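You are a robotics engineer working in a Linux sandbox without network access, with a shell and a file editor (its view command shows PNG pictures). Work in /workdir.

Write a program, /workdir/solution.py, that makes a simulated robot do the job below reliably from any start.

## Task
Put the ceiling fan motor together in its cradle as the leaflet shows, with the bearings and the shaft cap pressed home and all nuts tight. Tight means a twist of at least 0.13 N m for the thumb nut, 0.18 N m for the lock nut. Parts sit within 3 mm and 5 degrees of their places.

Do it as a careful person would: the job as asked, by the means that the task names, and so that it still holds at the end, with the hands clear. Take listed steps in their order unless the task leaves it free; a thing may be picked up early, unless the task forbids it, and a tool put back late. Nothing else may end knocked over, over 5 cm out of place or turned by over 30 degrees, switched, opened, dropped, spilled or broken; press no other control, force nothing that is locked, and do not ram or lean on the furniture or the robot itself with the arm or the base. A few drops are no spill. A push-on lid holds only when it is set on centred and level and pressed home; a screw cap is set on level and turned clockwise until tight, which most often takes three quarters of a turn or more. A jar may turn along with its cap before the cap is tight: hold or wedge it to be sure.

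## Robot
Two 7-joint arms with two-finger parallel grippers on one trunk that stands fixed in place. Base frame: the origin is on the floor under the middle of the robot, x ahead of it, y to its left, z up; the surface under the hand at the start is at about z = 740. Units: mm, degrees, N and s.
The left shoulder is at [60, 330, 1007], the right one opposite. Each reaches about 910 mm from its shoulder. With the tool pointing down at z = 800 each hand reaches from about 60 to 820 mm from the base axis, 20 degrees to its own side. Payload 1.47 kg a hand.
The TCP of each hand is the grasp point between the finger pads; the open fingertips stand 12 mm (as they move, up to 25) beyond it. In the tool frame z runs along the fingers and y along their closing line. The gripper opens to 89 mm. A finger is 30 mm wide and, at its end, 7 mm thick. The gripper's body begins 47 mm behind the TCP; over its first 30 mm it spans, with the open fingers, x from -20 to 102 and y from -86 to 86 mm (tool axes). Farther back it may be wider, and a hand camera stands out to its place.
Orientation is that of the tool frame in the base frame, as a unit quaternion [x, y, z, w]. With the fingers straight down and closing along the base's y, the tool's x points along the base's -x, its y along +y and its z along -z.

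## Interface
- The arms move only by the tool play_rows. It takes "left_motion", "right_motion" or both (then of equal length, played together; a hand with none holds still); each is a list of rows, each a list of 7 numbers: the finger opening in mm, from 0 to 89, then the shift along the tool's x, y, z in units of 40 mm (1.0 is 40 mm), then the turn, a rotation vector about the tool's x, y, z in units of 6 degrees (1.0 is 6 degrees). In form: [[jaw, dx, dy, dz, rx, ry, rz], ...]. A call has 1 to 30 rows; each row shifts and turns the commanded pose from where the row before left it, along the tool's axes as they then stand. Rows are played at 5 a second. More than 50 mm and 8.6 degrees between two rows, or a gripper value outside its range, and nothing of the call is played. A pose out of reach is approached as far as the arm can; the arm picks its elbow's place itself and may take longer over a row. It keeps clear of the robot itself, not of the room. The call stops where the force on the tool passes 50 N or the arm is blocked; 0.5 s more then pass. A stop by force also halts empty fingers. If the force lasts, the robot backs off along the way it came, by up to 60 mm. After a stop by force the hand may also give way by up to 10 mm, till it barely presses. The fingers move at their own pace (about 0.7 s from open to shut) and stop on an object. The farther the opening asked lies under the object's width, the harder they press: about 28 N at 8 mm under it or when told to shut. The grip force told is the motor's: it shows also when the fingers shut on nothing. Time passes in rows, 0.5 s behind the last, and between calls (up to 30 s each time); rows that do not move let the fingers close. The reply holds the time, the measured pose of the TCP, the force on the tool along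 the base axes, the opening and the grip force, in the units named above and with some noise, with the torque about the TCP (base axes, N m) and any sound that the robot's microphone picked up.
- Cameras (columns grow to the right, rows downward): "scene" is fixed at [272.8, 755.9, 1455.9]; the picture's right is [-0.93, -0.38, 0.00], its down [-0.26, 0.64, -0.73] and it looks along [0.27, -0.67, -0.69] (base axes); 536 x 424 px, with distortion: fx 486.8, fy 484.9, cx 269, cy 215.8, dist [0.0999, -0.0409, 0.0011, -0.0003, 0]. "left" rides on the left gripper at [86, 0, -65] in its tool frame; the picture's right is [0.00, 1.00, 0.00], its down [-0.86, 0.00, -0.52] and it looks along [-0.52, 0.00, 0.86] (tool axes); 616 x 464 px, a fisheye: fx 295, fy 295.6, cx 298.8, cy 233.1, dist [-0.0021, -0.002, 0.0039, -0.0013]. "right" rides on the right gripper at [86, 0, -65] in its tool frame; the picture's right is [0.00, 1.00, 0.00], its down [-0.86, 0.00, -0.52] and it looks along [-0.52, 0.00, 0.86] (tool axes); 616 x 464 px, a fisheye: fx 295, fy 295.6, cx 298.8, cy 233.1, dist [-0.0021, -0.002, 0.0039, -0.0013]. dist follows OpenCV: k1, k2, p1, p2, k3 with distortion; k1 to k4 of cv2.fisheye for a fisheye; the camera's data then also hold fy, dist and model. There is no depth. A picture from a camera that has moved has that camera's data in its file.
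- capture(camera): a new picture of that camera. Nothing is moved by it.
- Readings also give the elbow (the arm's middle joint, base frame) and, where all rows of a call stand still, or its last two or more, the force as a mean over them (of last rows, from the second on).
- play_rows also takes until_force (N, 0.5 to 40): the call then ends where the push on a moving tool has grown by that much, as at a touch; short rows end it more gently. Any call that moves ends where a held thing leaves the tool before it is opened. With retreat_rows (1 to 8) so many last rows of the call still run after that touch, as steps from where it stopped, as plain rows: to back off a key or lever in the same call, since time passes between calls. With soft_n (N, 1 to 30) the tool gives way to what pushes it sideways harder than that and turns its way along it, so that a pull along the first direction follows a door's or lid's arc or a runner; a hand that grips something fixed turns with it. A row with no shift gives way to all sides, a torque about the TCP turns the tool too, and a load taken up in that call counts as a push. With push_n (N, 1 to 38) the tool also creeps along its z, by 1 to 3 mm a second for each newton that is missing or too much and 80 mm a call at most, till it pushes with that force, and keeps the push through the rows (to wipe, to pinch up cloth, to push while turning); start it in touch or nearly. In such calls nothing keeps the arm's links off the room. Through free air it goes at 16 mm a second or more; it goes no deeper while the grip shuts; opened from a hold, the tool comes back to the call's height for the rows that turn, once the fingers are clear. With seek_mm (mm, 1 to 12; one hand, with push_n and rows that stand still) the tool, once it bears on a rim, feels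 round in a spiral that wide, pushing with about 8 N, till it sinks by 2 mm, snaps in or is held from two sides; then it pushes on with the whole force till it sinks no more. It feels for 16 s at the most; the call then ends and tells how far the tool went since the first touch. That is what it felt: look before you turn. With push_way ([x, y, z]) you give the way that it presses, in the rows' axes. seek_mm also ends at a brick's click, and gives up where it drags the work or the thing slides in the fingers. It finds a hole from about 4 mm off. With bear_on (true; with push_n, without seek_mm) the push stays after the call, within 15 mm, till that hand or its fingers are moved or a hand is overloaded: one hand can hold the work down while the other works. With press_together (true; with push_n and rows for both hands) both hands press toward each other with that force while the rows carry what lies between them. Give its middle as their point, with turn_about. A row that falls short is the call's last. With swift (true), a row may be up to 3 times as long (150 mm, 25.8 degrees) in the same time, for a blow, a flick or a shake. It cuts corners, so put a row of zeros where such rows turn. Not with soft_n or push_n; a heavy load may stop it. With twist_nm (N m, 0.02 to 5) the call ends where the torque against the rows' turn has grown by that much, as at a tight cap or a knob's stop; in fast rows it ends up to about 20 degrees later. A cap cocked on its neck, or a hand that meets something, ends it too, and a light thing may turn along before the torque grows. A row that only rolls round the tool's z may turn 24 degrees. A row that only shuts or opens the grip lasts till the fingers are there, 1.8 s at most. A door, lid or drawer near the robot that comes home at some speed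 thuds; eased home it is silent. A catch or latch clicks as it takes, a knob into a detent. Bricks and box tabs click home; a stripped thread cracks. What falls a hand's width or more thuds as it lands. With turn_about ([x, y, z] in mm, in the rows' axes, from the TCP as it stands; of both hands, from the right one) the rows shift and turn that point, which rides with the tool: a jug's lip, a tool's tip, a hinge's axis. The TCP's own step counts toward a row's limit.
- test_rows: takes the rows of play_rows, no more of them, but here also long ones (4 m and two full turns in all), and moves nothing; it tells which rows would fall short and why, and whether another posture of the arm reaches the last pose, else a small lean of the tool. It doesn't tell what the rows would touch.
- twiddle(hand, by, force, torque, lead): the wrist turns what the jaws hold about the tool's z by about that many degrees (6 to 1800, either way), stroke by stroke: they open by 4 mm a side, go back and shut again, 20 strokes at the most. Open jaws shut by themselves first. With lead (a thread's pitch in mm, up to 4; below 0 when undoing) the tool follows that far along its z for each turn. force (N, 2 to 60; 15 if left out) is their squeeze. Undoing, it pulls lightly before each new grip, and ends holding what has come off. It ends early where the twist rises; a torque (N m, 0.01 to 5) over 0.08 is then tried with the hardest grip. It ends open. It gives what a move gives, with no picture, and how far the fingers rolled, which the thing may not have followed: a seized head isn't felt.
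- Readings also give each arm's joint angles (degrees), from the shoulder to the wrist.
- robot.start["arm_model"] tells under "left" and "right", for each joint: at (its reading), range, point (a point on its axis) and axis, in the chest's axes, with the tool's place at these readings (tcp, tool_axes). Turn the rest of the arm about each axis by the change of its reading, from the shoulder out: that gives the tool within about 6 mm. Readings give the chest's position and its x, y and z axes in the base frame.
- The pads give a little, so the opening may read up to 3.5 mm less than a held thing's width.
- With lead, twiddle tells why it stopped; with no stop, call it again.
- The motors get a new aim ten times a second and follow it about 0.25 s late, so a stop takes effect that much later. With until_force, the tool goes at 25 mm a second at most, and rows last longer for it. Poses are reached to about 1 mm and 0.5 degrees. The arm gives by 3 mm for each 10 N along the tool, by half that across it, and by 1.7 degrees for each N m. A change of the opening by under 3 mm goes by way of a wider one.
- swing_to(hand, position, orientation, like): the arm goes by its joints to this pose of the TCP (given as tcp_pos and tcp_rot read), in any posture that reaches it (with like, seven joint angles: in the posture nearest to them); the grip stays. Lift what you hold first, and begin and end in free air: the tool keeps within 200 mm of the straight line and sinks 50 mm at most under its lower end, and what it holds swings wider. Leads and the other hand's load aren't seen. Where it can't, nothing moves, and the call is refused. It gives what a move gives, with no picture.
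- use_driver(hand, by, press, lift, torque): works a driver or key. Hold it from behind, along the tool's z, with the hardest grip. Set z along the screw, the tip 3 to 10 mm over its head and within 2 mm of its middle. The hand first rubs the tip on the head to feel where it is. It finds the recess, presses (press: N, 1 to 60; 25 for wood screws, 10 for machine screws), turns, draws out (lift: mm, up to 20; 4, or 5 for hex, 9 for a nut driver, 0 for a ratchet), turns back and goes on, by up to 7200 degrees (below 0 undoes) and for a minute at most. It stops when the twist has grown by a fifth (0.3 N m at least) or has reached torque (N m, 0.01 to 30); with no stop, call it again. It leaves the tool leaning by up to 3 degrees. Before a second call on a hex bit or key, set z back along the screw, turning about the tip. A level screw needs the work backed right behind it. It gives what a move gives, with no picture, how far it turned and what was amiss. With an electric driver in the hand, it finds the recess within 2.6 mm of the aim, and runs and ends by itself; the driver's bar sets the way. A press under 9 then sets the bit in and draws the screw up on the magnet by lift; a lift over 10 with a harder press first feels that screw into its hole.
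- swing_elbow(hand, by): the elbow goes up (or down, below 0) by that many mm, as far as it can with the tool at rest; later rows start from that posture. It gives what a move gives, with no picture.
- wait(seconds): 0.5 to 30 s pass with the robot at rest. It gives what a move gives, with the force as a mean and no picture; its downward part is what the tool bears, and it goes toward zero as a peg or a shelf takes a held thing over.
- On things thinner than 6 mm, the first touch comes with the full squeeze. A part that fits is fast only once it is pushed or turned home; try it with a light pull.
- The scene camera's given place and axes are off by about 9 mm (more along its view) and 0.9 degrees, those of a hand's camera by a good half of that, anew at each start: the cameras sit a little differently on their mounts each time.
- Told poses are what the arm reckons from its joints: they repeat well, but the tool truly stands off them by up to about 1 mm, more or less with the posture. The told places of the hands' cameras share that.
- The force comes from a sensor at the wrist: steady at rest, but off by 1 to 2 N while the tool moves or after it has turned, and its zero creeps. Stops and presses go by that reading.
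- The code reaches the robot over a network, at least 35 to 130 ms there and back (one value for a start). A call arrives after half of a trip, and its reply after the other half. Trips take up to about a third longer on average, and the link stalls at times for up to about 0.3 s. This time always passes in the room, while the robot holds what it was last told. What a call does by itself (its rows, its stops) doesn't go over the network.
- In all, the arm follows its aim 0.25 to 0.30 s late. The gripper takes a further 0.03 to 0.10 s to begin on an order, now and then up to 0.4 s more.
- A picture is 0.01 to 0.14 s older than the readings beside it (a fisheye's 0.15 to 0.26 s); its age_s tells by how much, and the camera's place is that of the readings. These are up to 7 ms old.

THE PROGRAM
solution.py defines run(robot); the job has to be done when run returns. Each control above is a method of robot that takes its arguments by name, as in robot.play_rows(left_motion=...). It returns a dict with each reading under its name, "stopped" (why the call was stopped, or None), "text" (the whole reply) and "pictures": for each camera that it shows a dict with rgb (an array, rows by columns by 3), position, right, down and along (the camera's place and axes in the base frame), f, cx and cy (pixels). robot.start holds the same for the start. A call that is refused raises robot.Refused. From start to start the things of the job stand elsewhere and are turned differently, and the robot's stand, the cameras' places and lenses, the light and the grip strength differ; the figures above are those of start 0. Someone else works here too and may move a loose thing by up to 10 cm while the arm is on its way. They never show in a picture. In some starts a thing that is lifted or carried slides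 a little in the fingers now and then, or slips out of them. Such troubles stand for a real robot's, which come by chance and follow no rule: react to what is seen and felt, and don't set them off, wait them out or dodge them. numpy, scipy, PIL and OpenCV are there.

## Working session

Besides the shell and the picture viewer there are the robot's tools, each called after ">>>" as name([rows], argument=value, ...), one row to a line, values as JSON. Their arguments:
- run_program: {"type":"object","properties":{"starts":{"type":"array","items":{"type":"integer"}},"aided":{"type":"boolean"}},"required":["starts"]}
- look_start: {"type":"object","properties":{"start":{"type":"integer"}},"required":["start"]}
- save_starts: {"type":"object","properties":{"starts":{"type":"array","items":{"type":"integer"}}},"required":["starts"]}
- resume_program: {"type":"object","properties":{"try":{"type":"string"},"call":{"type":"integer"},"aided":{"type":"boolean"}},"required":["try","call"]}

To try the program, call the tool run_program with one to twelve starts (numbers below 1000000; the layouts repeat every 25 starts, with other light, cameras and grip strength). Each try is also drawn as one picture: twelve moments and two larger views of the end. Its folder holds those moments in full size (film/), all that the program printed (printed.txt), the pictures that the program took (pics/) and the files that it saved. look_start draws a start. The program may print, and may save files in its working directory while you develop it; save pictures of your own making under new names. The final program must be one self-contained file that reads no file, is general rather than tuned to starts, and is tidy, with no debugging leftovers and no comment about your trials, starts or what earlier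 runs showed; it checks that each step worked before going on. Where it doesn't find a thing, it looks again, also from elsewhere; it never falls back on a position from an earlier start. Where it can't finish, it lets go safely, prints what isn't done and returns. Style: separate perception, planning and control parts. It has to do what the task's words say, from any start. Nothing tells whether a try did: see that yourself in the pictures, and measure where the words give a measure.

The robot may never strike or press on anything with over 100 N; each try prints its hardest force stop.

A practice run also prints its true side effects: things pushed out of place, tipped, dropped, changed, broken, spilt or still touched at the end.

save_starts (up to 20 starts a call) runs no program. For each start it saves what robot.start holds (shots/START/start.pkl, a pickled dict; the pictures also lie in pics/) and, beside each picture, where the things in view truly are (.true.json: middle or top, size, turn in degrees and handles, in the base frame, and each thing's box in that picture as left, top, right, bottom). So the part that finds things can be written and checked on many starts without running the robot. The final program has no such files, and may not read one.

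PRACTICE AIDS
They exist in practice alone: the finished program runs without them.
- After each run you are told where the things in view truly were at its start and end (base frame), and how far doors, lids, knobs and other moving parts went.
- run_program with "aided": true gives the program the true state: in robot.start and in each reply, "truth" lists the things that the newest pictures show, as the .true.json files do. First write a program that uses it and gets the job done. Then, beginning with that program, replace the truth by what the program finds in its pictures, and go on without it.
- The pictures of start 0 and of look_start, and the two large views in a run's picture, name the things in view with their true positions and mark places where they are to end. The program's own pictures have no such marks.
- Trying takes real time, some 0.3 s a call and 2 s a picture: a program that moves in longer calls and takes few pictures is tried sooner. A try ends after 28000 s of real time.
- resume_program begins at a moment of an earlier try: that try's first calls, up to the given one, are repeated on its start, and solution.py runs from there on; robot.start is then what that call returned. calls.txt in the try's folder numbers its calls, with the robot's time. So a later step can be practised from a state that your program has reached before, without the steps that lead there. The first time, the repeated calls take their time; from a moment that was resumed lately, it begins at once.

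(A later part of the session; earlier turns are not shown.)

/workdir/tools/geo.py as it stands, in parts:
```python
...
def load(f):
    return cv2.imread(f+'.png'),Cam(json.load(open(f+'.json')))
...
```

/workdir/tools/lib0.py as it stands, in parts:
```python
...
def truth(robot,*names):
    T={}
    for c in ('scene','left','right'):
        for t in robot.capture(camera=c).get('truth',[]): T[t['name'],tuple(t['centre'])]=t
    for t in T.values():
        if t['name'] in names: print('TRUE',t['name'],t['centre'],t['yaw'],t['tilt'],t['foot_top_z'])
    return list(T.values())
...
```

View /workdir/view/a.png

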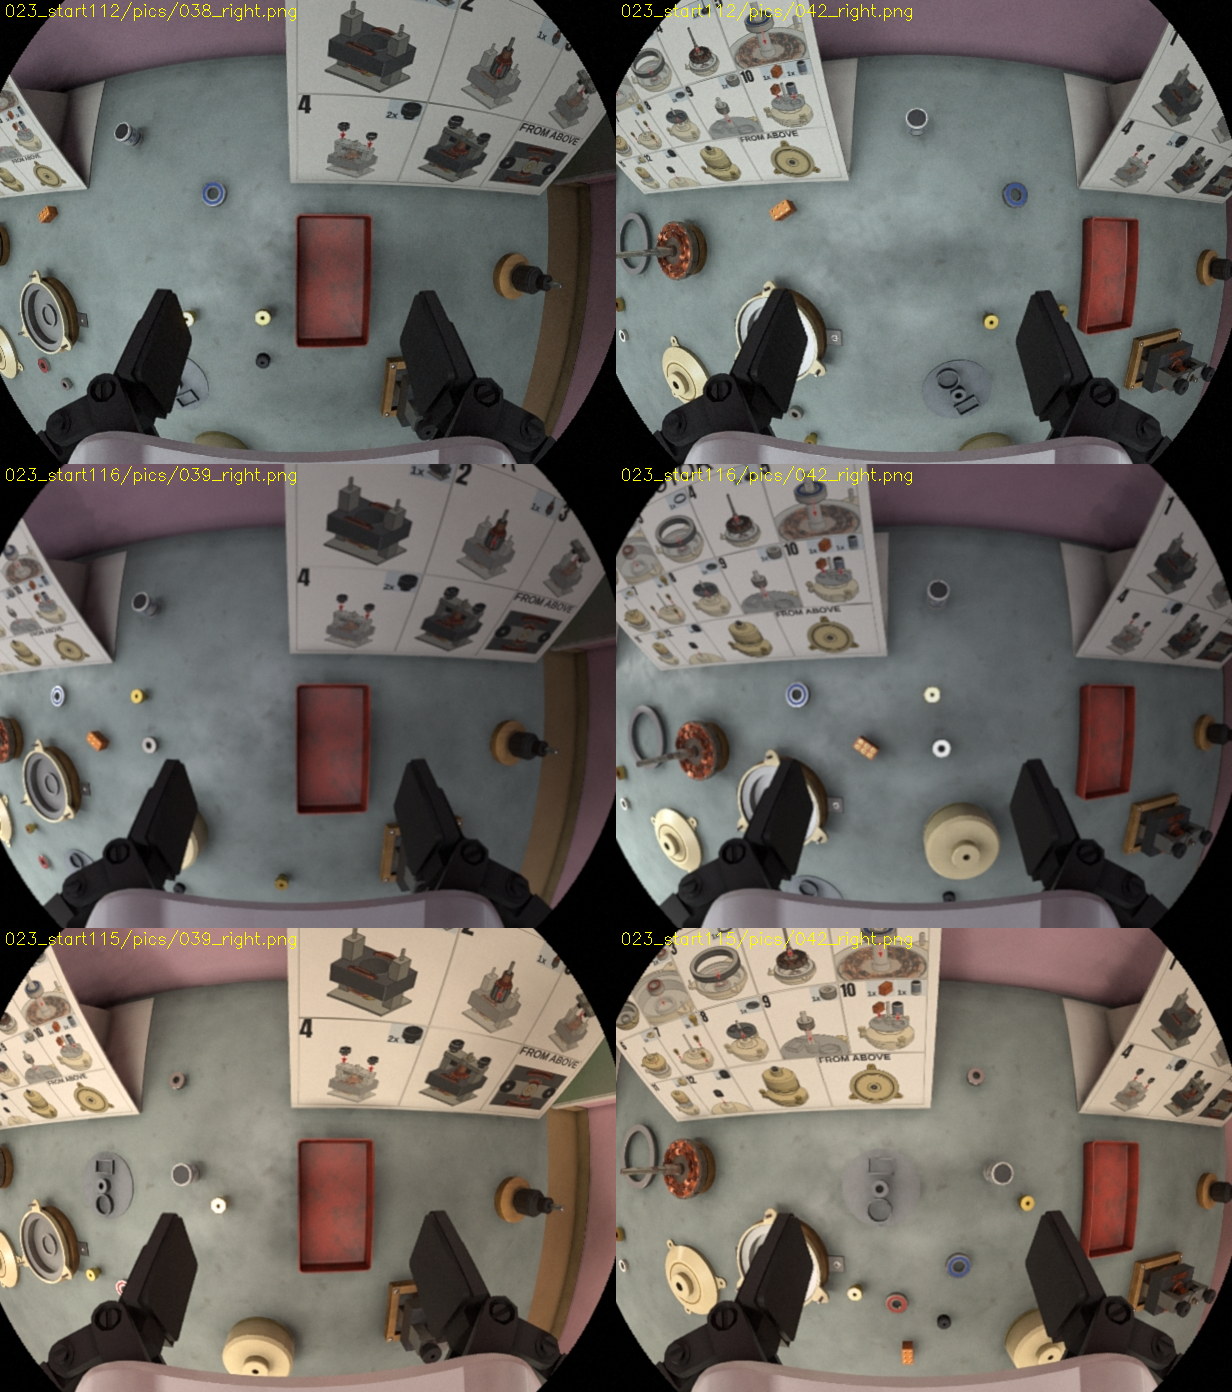

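```bash
cd /workdir; ls; ls tools runs; cat tools/lib0.py
```

```text
pics
runs
shots
solution.py
start0
tools
view
runs:
003_start6
004_start0
005_start0
006_start0
007_start0
008_start0
009_start0
010_start0
011_start0
012_start0
013_start0
014_start0
015_start0
016_start0
017_start0
018_start0
019_start0
020_start0
021_start0
022_start100
022_start101
022_start102
022_start103
022_start104
022_start105
022_start106
022_start107
022_start108
022_start109
022_start110
022_start111
023_start112
023_start113
023_start114
023_start115
023_start116
023_start117
023_start118
023_start119

tools:
circ.py
geo.py
last.sh
lay.py
lib0.py
mont.py
import numpy as np, cv2
from scipy.spatial.transform import Rotation as Rot
def down(yaw=0.,tilt=0.):
    return Rot.from_euler('z',yaw,degrees=True)*Rot.from_euler('y',180-tilt,degrees=True)
class Arm:
    def __init__(s,robot,side):
        s.r=robot; s.side=side; s.take(robot.start); s.p=s.mp.copy(); s.R=s.mR; s.jaw=min(89,s.opening)
    def take(s,r):
        s.last=r
        s.mp=np.array(r[s.side+'_tcp_pos']); s.mR=Rot.from_quat(r[s.side+'_tcp_rot']); s.opening=r[s.side+'_opening']; s.F=np.array(r[s.side+'_force'])
    def rows(s,p,R,jaw,step=40,turn=8):
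        p=np.array(p,float); dr=(s.R.inv()*R).as_rotvec()
        n=max(1,int(np.ceil(max(np.linalg.norm(p-s.p)/step,np.degrees(np.linalg.norm(dr))/turn))))
        out=[]
        for i in range(n):
            Ri=s.R*Rot.from_rotvec(dr*i/n)
            out.append([jaw,*(Ri.inv().apply((p-s.p)/n)/40),*(np.degrees(dr)/n/6)])
        return [[float(v) for v in r] for r in out]
    def play(s,rows,**k):
        r=s.r.play_rows(**{s.side+'_motion':rows},**k); s.take(r); return r
    def sync(s):
        s.p=s.mp.copy(); s.R=s.mR
    def move(s,p,R=None,jaw=None,step=40,turn=8,**k):
        R=s.R if R is None else R; s.jaw=s.jaw if jaw is None else jaw
        rows=s.rows(p,R,s.jaw,step,turn)
        for i in range(0,len(rows),30):
            r=s.play(rows[i:i+30],**k)
            if r['stopped']: break
        s.p=np.array(p,float); s.R=R
        print(s.side,'to',np.round(p,1),'err',np.round(s.mp-s.p,1),'rot',np.round(np.degrees((s.mR*R.inv()).as_rotvec()),1),'F',s.F,'open',s.opening,r['stopped'] or '')
        if r['stopped'] or np.linalg.norm(s.mp-s.p)>4 or (s.mR*R.inv()).magnitude()>0.03:
            s.say('   SHORT'); s.sync()
        return r
    def fine(s,p,R=None,n=3,tol=0.25):
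        R=s.R if R is None else R; p=np.array(p,float)
        s.move(p,R)
        for i in range(n):
            e=p-s.mp
            if np.linalg.norm(e)<tol: break
            rows=s.rows(s.p+e*0.8,s.R,s.jaw); s.play(rows); s.p=s.p+e*0.8
        print('   fine',np.round(s.mp-p,2))
    def grip(s,jaw):
        s.jaw=jaw; r=s.play([[jaw,0,0,0,0,0,0]]*2); s.say('grip %s'%jaw); return r
    def say(s,t):
        r=s.last; tx=r['text'].split('\n'); k=[i for i,l in enumerate(tx) if l.startswith('chest axes')]
        print(t,'| p',s.mp,'F',s.F,'M',r[s.side+'_moment'],'open',s.opening,r[s.side+'_finger_force'],'|',' / '.join(l for l in tx if not l.startswith(('time','left_','right_','chest','truth')))[:400])
    def touch(s,d,f=4,step=1.5):
        d=np.array(d,float); s.play(s.rows(s.p+d,s.R,s.jaw,step=max(step,np.linalg.norm(d)/29.5)),until_force=f); s.say('touch')
        if s.last['stopped']: s.sync()
        else: s.p=s.p+d
    def push(s,f,n=8,**k):
        s.play([[s.jaw,0,0,0,0,0,0]]*n,push_n=f,push_way=[float(v) for v in s.R.inv().apply([0,0,-1])],**k); s.say('push %s %s'%(f,k)); s.sync(); s.loaded=True
    def up(s,h,**k): s.move(s.p+[0,0,h],**k)
    def relax(s):
        for i in range(8):
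            if s.F[2]<3: break
            s.play(s.rows(s.p+[0,0,s.F[2]*0.3],s.R,s.jaw))
        s.sync(); s.say('relaxed %d'%i)
    def pic(s): return s.r.capture(camera=s.side)
def tip(w): return 25.1-56+np.sqrt(56**2-((w-17)/2)**2)
def truth(robot,*names):
    T={}
    for c in ('scene','left','right'):
        for t in robot.capture(camera=c).get('truth',[]): T[t['name'],tuple(t['centre'])]=t
    for t in T.values():
        if t['name'] in names: print('TRUE',t['name'],t['centre'],t['yaw'],t['tilt'],t['foot_top_z'])
    return list(T.values())
def find(robot,A,name,near=None):
    T=[t for t in A.pic()['truth'] if t['name']==name]
    if near is not None: T.sort(key=lambda t:np.hypot(*(np.array(t['centre'][:2])-near[:2])))
    print('FOUND',T[0]['name'],T[0]['centre'],T[0]['yaw'],T[0]['tilt'],T[0]['foot_top_z'])
    return T[0]
def corner(xy,z,R,w,d=3):
    """TCP pose so that the low finger corner is at height z, d short of the axis xy"""
    x=R.apply([1,0,0]); h=np.array([x[0],x[1],0]); h/=np.linalg.norm(h)
    return np.array([xy[0],xy[1],z])-d*h-R.apply([-15,0,tip(w)])
def wait(robot,A,t=0.5,s='wait'):
    A.take(robot.wait(seconds=t)); A.say(s)
def swivel(A,C,angs,**k):
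    rows=[]; p,R=A.p,A.R; c=np.array([*C,0.])
    for a in angs:
        Q=Rot.from_euler('z',a,degrees=True); p2=c+Q.apply(p-c); R2=Q*R
        rows.append([float(v) for v in [A.jaw,*(R.inv().apply(p2-p)/40),*((R.inv()*R2).as_rotvec(degrees=True)/6)]]); p,R=p2,R2
    A.play(rows,**k); A.say('swivel'); A.sync()
def way(A): return [float(v) for v in A.R.inv().apply([0,0,-1])]
def hand_yaw(A):
    x=A.mR.apply([-1,0,0]); return np.degrees(np.arctan2(x[1],x[0]))

class Kin:
    def __init__(s,model,chest):
        s.at=np.radians(model['at']); s.pt=np.array(model['point'])+chest; s.ax=np.array(model['axis']); s.ax/=np.linalg.norm(s.ax,axis=1)[:,None]
        s.tcp=np.array(model['tcp'])+chest; s.R0=Rot.from_matrix(np.array(model['tool_axes']).T).as_matrix(); s.lim=np.radians(model['range'])
    def fk(s,q):
        R=np.eye(3); t=np.zeros(3); P=[];A=[]
        for i in range(7):
            P.append(R@s.pt[i]+t); A.append(R@s.ax[i])
            Q=cv2.Rodrigues(s.ax[i]*(q[i]-s.at[i]))[0]; t=t+R@(s.pt[i]-Q@s.pt[i]); R=R@Q
        p=R@s.tcp+t; A=np.array(A)
        return p,R@s.R0,np.vstack([np.cross(A,p-np.array(P)).T/300,A.T])
    def ik(s,p,R):
        az=np.arctan2(p[1]-s.pt[0][1],p[0]-s.pt[0][0]); x=R.apply([1,0,0]); roll=(np.arctan2(x[1],x[0])-az+np.pi)%(2*np.pi)-np.pi
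        q=np.array([az*s.ax[0][2],0.3,0,1.6,0,1.3,roll*s.ax[6][2]*np.sign(-s.R0[2,2])]); free=[0,1,3,4,5,6]
        for i in range(60):
            a,B,J=s.fk(q); e=np.r_[(p-a)/300,cv2.Rodrigues(R.as_matrix()@B.T)[0].ravel()]
            if np.linalg.norm(e)<1e-3: return np.degrees(q)
            J=J[:,free]; q[free]+=np.clip(J.T@np.linalg.solve(J@J.T+1e-3*np.eye(6),e),-0.4,0.4)
        return None
import pickle,os
def kin(side):
    return Kin(MODEL[side],np.array([0,0,1007.]))
def swing(robot,A,p,R):
    q=kin(A.side).ik(np.array(p,float),R)
    A.take(robot.swing_to(hand=A.side,position=[float(v) for v in p],orientation=[float(v) for v in R.as_quat()],like=[float(v) for v in q])); A.sync(); print('swung',np.round(q),A.last[A.side+'_joint angles'],A.last['time'])
def tw(robot,L,S,name,**k):
    L.take(robot.twiddle(hand=L.side,**k)); L.say('tw %s'%k); L.sync(); L.jaw=L.opening; print(L.last['time'],hand_yaw(L)); find(robot,L,name,S)
MODEL={'left': {'at': [39.06, -17.65, -15.17, 121.89, -4.67, 75.31, -154.14], 'range': [[-175.0, 175.0], [-116.0, 118.0], [-175.0, 175.0], [-3.0, 181.0], [-175.0, 175.0], [-95.0, 178.0], [-175.0, 175.0]], 'point': [[60.0, 330.0, 0.0], [60.0, 330.0, 0.0], [-9.0, 386.0, 279.2], [37.2, 366.2, 294.6], [355.9, 219.4, 281.9], [355.9, 219.4, 281.9], [424.2, 186.3, 184.8]], 'axis': [[0.0, 0.0, -1.0], [0.6302, 0.7764, 0.0], [0.2354, -0.1911, -0.9529], [0.4146, 0.9066, -0.0793], [-0.8707, 0.4205, 0.2549], [0.4347, 0.9006, -0.0006], [0.0016, -0.0001, 1.0]], 'slides': [False, False, False, False, False, False, False], 'tcp': [424.0, 186.3, 35.0], 'tool_axes': [[-1.0, -0.0015, 0.0016], [-0.0015, 1.0, 0.0001], [-0.0016, 0.0001, -1.0]]}, 'right': {'at': [82.42, -24.61, -49.66, 120.81, -19.04, 76.46, -139.95], 'range': [[-175.0, 175.0], [-116.0, 118.0], [-175.0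, 175.0], [-3.0, 181.0], [-175.0, 175.0], [-95.0, 178.0], [-175.0, 175.0]], 'point': [[60.0, -330.0, 0.0], [60.0, -330.0, 0.0], [43.9, -451.0, 266.4], [87.6, -425.6, 280.5], [371.8, -219.5, 271.6], [371.8, -219.5, 271.6], [429.9, -170.5, 174.6]], 'axis': [[0.0, 0.0, 1.0], [-0.9913, 0.1319, 0.0], [-0.0549, -0.4128, 0.9091], [-0.5503, 0.7723, 0.3174], [0.7437, 0.6262, -0.2342], [-0.644, 0.765, 0.0003], [-0.0002, 0.0002, -1.0]], 'slides': [False, False, False, False, False, False, False], 'tcp': [429.9, -170.5, 24.8], 'tool_axes': [[-1.0, -0.0006, 0.0002], [-0.0006, 1.0, 0.0003], [-0.0002, 0.0002, -1.0]]}}
def yaws(R,*names):
    print('    ',[(t['name'],t['centre'],t['yaw'],t['tilt'],t['foot_top_z']) for t in R.pic()['truth'] if t['name'] in names])
def holder(C,b,lean,sg,r=45,z=826):
    o=np.array([np.cos(np.radians(b)),np.sin(np.radians(b)),0]); l=np.radians(lean)
    zt=-o*np.sin(l)+[0,0,-np.cos(l)]; xt=sg*np.cross([0,0,1],o); yt=np.cross(zt,xt); low=-yt*np.sign(yt[2])
    return np.array([C[0],C[1],z])+r*o-tip(0)*zt-7*low,Rot.from_matrix(np.array([xt,yt,zt]).T)
```

```bash
cd /workdir; cat tools/geo.py; cat tools/circ.py; cat tools/mont.py; cat tools/lay.py; cat tools/last.sh; sed -n '/^def run/,$p' solution.py
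```

```text
import numpy as np, cv2, json
from scipy.spatial.transform import Rotation as Rot
class Cam:
    def __init__(s,p):
        s.p=np.array(p['position'],float); s.R=np.array([p['right'],p['down'],p['along']],float)
        s.K=np.array([[p['f'],0,p['cx']],[0,p.get('fy',p['f']),p['cy']],[0,0,1.]]); s.d=np.array(p['dist'],float); s.fish=p['model']=='fisheye'
    def proj(s,X):
        X=np.asarray(X,float); sh=X.shape[:-1]; c=(X.reshape(-1,3)-s.p)@s.R.T
        if s.fish:
            r=np.hypot(c[:,0],c[:,1])+1e-9; t=np.arctan2(r,c[:,2]); k=s.d
            td=t*(1+k[0]*t**2+k[1]*t**4+k[2]*t**6+k[3]*t**8); u=c[:,:2]*(td/r)[:,None]
            return (u*[s.K[0,0],s.K[1,1]]+s.K[:2,2]).reshape(*sh,2)
        return cv2.projectPoints(c,np.zeros(3),np.zeros(3),s.K,s.d)[0].reshape(*sh,2)
    def ray(s,uv):
        uv=np.asarray(uv,float).reshape(-1,1,2)
        n=(cv2.fisheye.undistortPoints(uv,s.K,s.d) if s.fish else cv2.undistortPoints(uv,s.K,s.d)).reshape(-1,2)
        d=np.c_[n,np.ones(len(n))]@s.R
        return d/np.linalg.norm(d,axis=1)[:,None]
    def onz(s,uv,z):
        d=s.ray(uv); return s.p+d*((z-s.p[2])/d[:,2])[:,None]
def load(f):
    return cv2.imread(f+'.png'),Cam(json.load(open(f+'.json')))
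import copy
def corrected(c,x):
    """x: translation (mm) and rotation (deg) in the camera's own axes"""
    c2=copy.copy(c); c2.p=c.p+np.asarray(x[:3])@c.R; c2.R=Rot.from_rotvec(np.radians(x[3:6])).as_matrix().T@c.R
    return c2
def sift_cal(files,verbose=True):
    from scipy.optimize import least_squares
    S=cv2.SIFT_create(contrastThreshold=0.01); D=[]
    for f in files:
        im,c=load(f); g=cv2.cvtColor(im,cv2.COLOR_BGR2GRAY); g=cv2.resize(g,None,fx=2,fy=2,interpolation=cv2.INTER_CUBIC)
        k,d=S.detectAndCompute(g,None); uv=(np.array([p.pt for p in k])+0.5)/2-0.5
        ok=(np.hypot(uv[:,0]-c.K[0,2],uv[:,1]-c.K[1,2])<290)
        D.append((c,c.ray(uv[ok])@c.R.T,d[ok]))
    M=[]; bf=cv2.BFMatcher()
    def res(x,M):
        cs=[corrected(d[0],x) for d in D]; out=[]
        for i,j,a,b in M:
            ra=a@cs[i].R; rb=b@cs[j].R; t=cs[j].p-cs[i].p; t=t/np.linalg.norm(t)
            na=np.cross(t,ra); nb=np.cross(t,rb)
            out.append(295*np.sum(na*rb,1)/np.sqrt(np.sum(na**2,1)+np.sum(nb**2,1)))
        return out
    for i in range(len(D)):
        for j in range(i+1,len(D)):
            if np.linalg.norm(D[i][0].p-D[j][0].p)<15: continue
            m=[a for a,b in bf.knnMatch(D[i][2],D[j][2],k=2) if a.distance<0.7*b.distance]
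            if len(m)<8: continue
            a=D[i][1][[q.queryIdx for q in m]]; b=D[j][1][[q.trainIdx for q in m]]
            r=res(np.zeros(6),[(i,j,a,b)])[0]; ok=abs(r)<14
            if ok.sum()>5: M.append((i,j,a[ok],b[ok]))
    x=np.zeros(6)
    for sc in (4,2,0.7,0.4):
        x=least_squares(lambda x:np.concatenate(res(x,M)),x,loss='cauchy',f_scale=sc).x
    r=np.concatenate(res(x,M))
    if verbose: print(np.round(x,2),len(r),np.median(abs(r)))
    return x
def section(im,c,xy,r,z0,z1,s=6,grid=10):
    d=np.array([xy[0]-c.p[0],xy[1]-c.p[1],0]); d/=np.linalg.norm(d); u=np.array([d[1],-d[0],0])
    a=np.arange(-r,r,1/s); z=np.arange(z1,z0,-1/s)
    P=np.array([xy[0],xy[1],0])+a[None,:,None]*u+z[:,None,None]*np.array([0,0,1.])
    m=c.proj(P).astype(np.float32); o=cv2.remap(im,m[...,0],m[...,1],cv2.INTER_CUBIC)
    o=np.clip(255*(o/255.)**0.75,0,255).astype(np.uint8); o2=o.copy()
    for zz in range(int(np.ceil(z0/grid))*grid,int(z1),grid):
        y=int(round((z1-zz)*s)); cv2.line(o2,(0,y),(o.shape[1],y),(0,255,255),1); cv2.putText(o,str(zz),(0,y-2),0,0.4,(0,255,255),1); cv2.putText(o2,str(zz),(0,y-2),0,0.4,(0,255,255),1)
    for aa in range(-int(r//grid)*grid,int(r)+1,grid):
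        x=int(round((aa+r)*s)); cv2.line(o2,(x,0),(x,o.shape[0]),(0,255,255),1)
    return cv2.addWeighted(o,0.75,o2,0.25,0)
def ortho(im,c,xy,z,r,s=4):
    a=np.arange(-r,r,1/s)
    P=np.stack(np.broadcast_arrays(xy[0]-a[:,None],xy[1]-a[None,:],z),-1)
    m=c.proj(P).astype(np.float32); return cv2.remap(im,m[...,0],m[...,1],cv2.INTER_CUBIC)
from geo import *
from scipy.optimize import least_squares
from scipy.ndimage import map_coordinates
def prep(im): return cv2.GaussianBlur(np.sqrt(im.astype(np.float32)+8),(0,0),0.8)
def pts(c,r,z,a): return np.c_[c[0]+r*np.cos(a),c[1]+r*np.sin(a),np.full(len(a),z)]
def edges(g,cam,c,r,z,L,n=90,arc=None):
    a=np.linspace(0,2*np.pi,n,endpoint=False)
    if arc:
        b=np.arctan2(cam.p[1]-c[1],cam.p[0]-c[0]); k=np.cos(a-b); a=a[k>0.0] if arc=='near' else a[k<0.0]
    p=cam.proj(pts(c,r,z,a)); t=cam.proj(pts(c,r,z,a+0.01))-p; t/=np.linalg.norm(t,axis=1)[:,None]; nn=np.c_[t[:,1],-t[:,0]]
    s=np.arange(-L-0.5,L+0.51,0.25); q=(p[:,None]+s[None,:,None]*nn[:,None]).astype(np.float32)
    v=cv2.remap(g,q[...,0],q[...,1],cv2.INTER_CUBIC); d=np.linalg.norm(v[:,4:]-v[:,:-4],axis=2); s=s[2:-2]
    i=d.argmax(1); ok=(i>0)&(i<len(s)-1)&(d.max(1)>0.12)&(p[:,0]>3)&(p[:,0]<612)&(p[:,1]>3)&(p[:,1]<460)
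    return a[ok],(p+s[i][:,None]*nn)[ok],nn[ok],np.minimum(d.max(1)[ok],0.6)/0.6
def fit(files,objs,x0,fitx=True,Ls=(3,2,1.5,1.5),draw=None):
    """objs: list of dict(c=[x,y],circ=[[r,z,arc,fixz]],views=[idx])"""
    V=[load(f) for f in files]; G=[prep(v[0]) for v in V]; x=np.array(x0,float)
    def pack(): return np.r_[x,np.concatenate([np.r_[o['c'],np.array([k[:2] for k in o['circ']]).ravel()] for o in objs])]
    def unpack(p):
        i=6; out=[]
        for o in objs:
            n=len(o['circ']); out.append((p[i:i+2],p[i+2:i+2+2*n].reshape(n,2))); i+=2+2*n
        return p[:6],out
    p=pack(); p0=p.copy(); W=np.full(len(p),0.02); W[:6]=0.02 if fitx else 1000
    i=6
    for o in objs:
        i+=2
        for k in o['circ']:
            if len(k)>3: W[i+1]=1000
            i+=2
    for L in Ls:
        x,O=unpack(p); M=[]
        for j,o in enumerate(objs):
            for v in o['views']:
                for k in range(len(o['circ'])):
                    M.append((j,v,k,*edges(G[v],corrected(V[v][1],x),O[j][0],*O[j][1][k],L,arc=o['circ'][k][2])))
        def res(p,split=False):
            x,O=unpack(p); cs=[corrected(v[1],x) for v in V]
            r=[w*np.sum((cs[v].proj(pts(O[j][0],*O[j][1][k],a))-q)*nn,1) for j,v,k,a,q,nn,w in M]
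            return r if split else np.concatenate(r+[(p-p0)*W])
        p=least_squares(res,p,loss='cauchy',f_scale=0.4).x
    x,O=unpack(p); print('x',np.round(x,2)); r=res(p,True)
    for j,o in enumerate(objs):
        print(o['name'],np.round(O[j][0],2))
        for k,cz in enumerate(O[j][1]):
            e=np.concatenate([ri for ri,m in zip(r,M) if m[0]==j and m[2]==k]); print('   r %.2f z %.2f  n %d med %.2f'%(*cz,len(e),np.median(abs(e))))
    ims=[]
    for j,o in enumerate(objs):
        for v in o['views'][:draw or 0]:
            cam=corrected(V[v][1],x); a=np.linspace(0,6.283,40); P=[cam.proj(pts(O[j][0],*cz,a)) for cz in O[j][1]]
            A=np.vstack(P); m=(A.min(0)+A.max(0))/2; h=(A.max(0)-A.min(0)).max()*0.6+12; s=230/h
            T=np.array([[s,0,230-s*m[0]],[0,s,230-s*m[1]]]); im=cv2.warpAffine(V[v][0],T,(460,460),flags=cv2.INTER_CUBIC)
            im=np.clip(255*(im/255.)**0.75,0,255).astype(np.uint8)
            for q in A: cv2.circle(im,tuple(np.int32((T@np.r_[q,1])*16)),14,(0,255,0),-1,cv2.LINE_AA,4)
            ims.append(im)
    return x,O,ims
import cv2,numpy as np,sys
def mont(ims,cols,out='/workdir/view/a.png',size=None):
    if size: ims=[cv2.resize(i,size,interpolation=cv2.INTER_CUBIC) for i in ims]
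    h=max(i.shape[0] for i in ims); w=max(i.shape[1] for i in ims)
    ims=[cv2.copyMakeBorder(i,0,h-i.shape[0],0,w-i.shape[1],cv2.BORDER_CONSTANT) for i in ims]
    while len(ims)%cols: ims.append(np.zeros_like(ims[0]))
    cv2.imwrite(out,np.vstack([np.hstack(ims[r:r+cols]) for r in range(0,len(ims),cols)]))
def lab(im,t):
    im=np.ascontiguousarray(im); cv2.putText(im,str(t),(4,16),0,0.55,(0,255,255),1); return im
if __name__=='__main__':
    import glob
    fs=sorted(glob.glob(sys.argv[1]))
    if len(sys.argv)>3: fs=eval('fs['+sys.argv[3]+']')
    mont([lab(cv2.imread(f),f.split('/')[-1]) for f in fs],int(sys.argv[2]))
import json,glob,pickle
import numpy as np
def truth(i):
    d={}
    L=[]
    for c in ['scene','left','right']:
        for t in json.load(open(f'/workdir/shots/{i}/pics/000_{c}.true.json'))['things']:
            k=(t['name'],tuple(t['centre']))
            if k not in d: d[k]=t
    return list(d.values())
if __name__=='__main__':
  for i in range(25):
    s=pickle.load(open(f'/workdir/shots/{i}/start.pkl','rb'))
    print(i,s['left_tcp_pos'],s['right_tcp_pos'],s['chest position'],s['pictures']['scene']['position'])
    print('   '+'; '.join(f"{t['name'][:9]} {t['centre'][0]:.0f},{t['centre'][1]:.0f},{t['foot_top_z'][0]:.0f} y{t['yaw']:.0f}"+(f" T{t['tilt']}" if t['tilt'] else '') for t in truth(i)))
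#!/bin/bash
d=$(ls -d /workdir/runs/* | tail -1); echo $d; grep -v "^left to\|^right to" $d/printed.txt | cut -c1-${1:-330}
def run(robot):
    global MODEL
    sys.stdout=open('log.txt','w')
    MODEL=robot.start['arm_model']; t0=time.ctime()
    L=Arm(robot,'left'); R=Arm(robot,'right'); T={}; meta={}
    for t in robot.start['truth']: T[t['name'],tuple(t['centre'])]=t
    def shot(A):
        A.play([[A.jaw,0,0,0,0,0,0]])
        for t in A.pic()['truth']: T[t['name'],tuple(t['centre'])]=t
    swing(robot,L,[420,370,1030],down(180,-31)); swing(robot,R,[420,-370,1030],down(180,-31))
    for A,s in ((L,1),(R,-1)):
        shot(A)
        for x,y in ((690,370),(690,120),(420,120)):
            A.move([x,y*s,1030]); shot(A)
        C=np.array(([t for t in T.values() if t['name']=='bottom cover']+[{'centre':[600,45]}])[0]['centre'][:2])-[9.5,0]
        az=np.degrees(np.arctan2(C[1]-330*s,C[0]-60))+180
        for dy,lean,h in ((0,-31,940),(-90,-20,940),(0,0,940),(90,-20,940)):
            Q=down(az+dy,lean); cam=Q.apply([86,0,-65]); d=Q.apply([-.52,0,.86]); p=np.array([*C,777])-d*(h+cam[2]-777)/-d[2]-cam
            A.move(p,Q); shot(A)
        A.move(A.p+[-60,60*s,40],down(az,-10)); A.move([350,400*s,1030],down(180,-31))
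    json.dump(list(T.values()),open('truth.json','w')); print(t0,time.ctime(),R.last['time']); sys.stdout.flush()
```

View /workdir/start0/pics/000_scene.png

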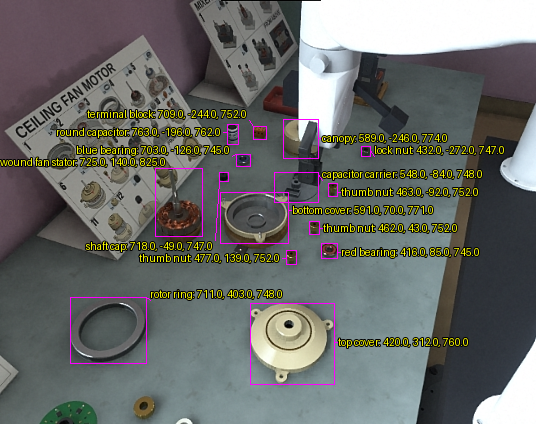

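```bash
cd /workdir; ls runs/023_start112 runs/023_start112/pics | head -60; python3 tools/mont.py 'runs/023_start112/pics/*left.png' 3; cat runs/023_start112/pics/*left.json | head -c 900; python3 -c "
import json
for t in json.load(open('runs/023_start112/truth.json')): print(t['name'],t['centre'],t['yaw'],t['foot_top_z'],t.get('size'))
"
```

```text
runs/023_start112:
calls.txt
film
film.png
log.txt
pics
printed.txt
solution.py
truth.json

runs/023_start112/pics:
000_left.json
000_left.png
000_right.json
000_right.png
000_scene.json
000_scene.png
005_left.json
005_left.png
008_left.json
008_left.png
012_left.json
012_left.png
015_left.json
015_left.png
019_left.json
019_left.png
023_left.json
023_left.png
026_left.json
026_left.png
030_left.json
030_left.png
035_right.json
035_right.png
038_right.json
038_right.png
042_right.json
042_right.png
045_right.json
045_right.png
049_right.json
049_right.png
052_right.json
052_right.png
056_right.json
056_right.png
059_right.json
059_right.png
{"position": [352.1, 149.1, 1104.7], "right": [0.0013, 1.0, -0.0009], "down": [0.856, -0.0007, 0.5171], "along": [0.5171, -0.0015, -0.856], "f": 295.0, "cx": 298.8, "cy": 233.1, "fy": 295.6, "dist": [-0.0021, -0.002, 0.0039, -0.0013], "model": "fisheye", "age_s": 0.173}{"position": [461.7, 369.2, 1129.4], "right": [-0.0017, -1.0, 0.001], "down": [-1.0, 0.0017, 0.0008], "along": [-0.0008, -0.001, -1.0], "f": 295.0, "cx": 298.8, "cy": 233.1, "fy": 295.6, "dist": [-0.0021, -0.002, 0.0039, -0.0013], "model": "fisheye", "age_s": 0.155}{"position": [731.1, 368.8, 1130.1], "right": [-0.0013, -1.0, 0.0004], "down": [-1.0, 0.0013, 0.001], "along": [-0.001, -0.0004, -1.0], "f": 295.0, "cx": 298.8, "cy": 233.1, "fy": 295.6, "dist": [-0.0021, -0.002, 0.0039, -0.0013], "model": "fisheye", "age_s":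 0.181}{"position": [730.3, 119.0, 1130.0], "right": [-0.0022, -1.0, 0.0002], "down": [-1.0, 0.0022, 0.00rotor ring [707.0, 419.0, 748.0] 167.0 [740.0, 756.0] [120.0, 120.0, 16.0]
wound fan stator [700.0, 252.0, 825.0] -64.0 [750.0, 900.0] [92.0, 92.0, 150.0]
top cover [453.0, 308.0, 760.0] 43.0 [740.0, 780.0] [146.0, 148.0, 40.0]
capacitor carrier [498.0, -185.0, 748.0] 32.0 [740.0, 756.0] [104.0, 104.0, 16.0]
round capacitor [870.0, -124.0, 762.0] -78.0 [740.0, 785.0] [27.0, 27.0, 45.0]
terminal block [759.0, 59.0, 752.0] 31.0 [740.0, 764.0] [16.0, 30.0, 24.0]
canopy [358.0, -242.0, 774.0] 178.0 [740.0, 809.0] [103.0, 101.0, 69.0]
thumb nut [394.0, 45.0, 752.0] -99.0 [740.0, 765.0] [20.0, 19.0, 25.0]
thumb nut [613.0, -222.0, 752.0] -170.0 [740.0, 765.0] [20.0, 19.0, 25.0]
thumb nut [621.0, -326.0, 752.0] -20.0 [740.0, 765.0] [20.0, 19.0, 25.0]
red bearing [468.0, 130.0, 745.0] -104.0 [740.0, 750.0] [32.0, 32.0, 10.0]
blue bearing [781.0, -257.0, 745.0] -167.0 [740.0, 751.0] [35.0, 35.0, 11.0]
lock nut [443.0, 66.0, 747.0] 111.0 [740.0, 754.0] [24.0, 23.0, 14.0]
shaft cap [551.0, -322.0, 747.0] -139.0 [740.0, 754.0] [20.0, 20.0, 14.0]
bottom cover [591.0, 70.0, 771.0] -90.0 [748.0, 794.0] [147.0, 148.0, 46.0]
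black knob nut [502.0, -520.0, 858.0] -90.0 [848.0, 868.0] [25.0, 24.0, 20.0]
bearing bridge [502.0, -560.0, 837.0] -90.0 [824.0, 851.0] [101.0, 24.0, 27.0]
scrap tray [667.0, -415.0, 755.0] -90.0 [740.0, 770.0] [95.0, 170.0, 30.0]
nylon spacer [507.0, 505.0, 746.0] -90.0 [740.0, 752.0] [26.0, 25.0, 12.0]
wooden stator ring [700.0, 252.0, 750.0] -64.0 [740.0, 760.0] [84.0, 84.0, 20.0]
```

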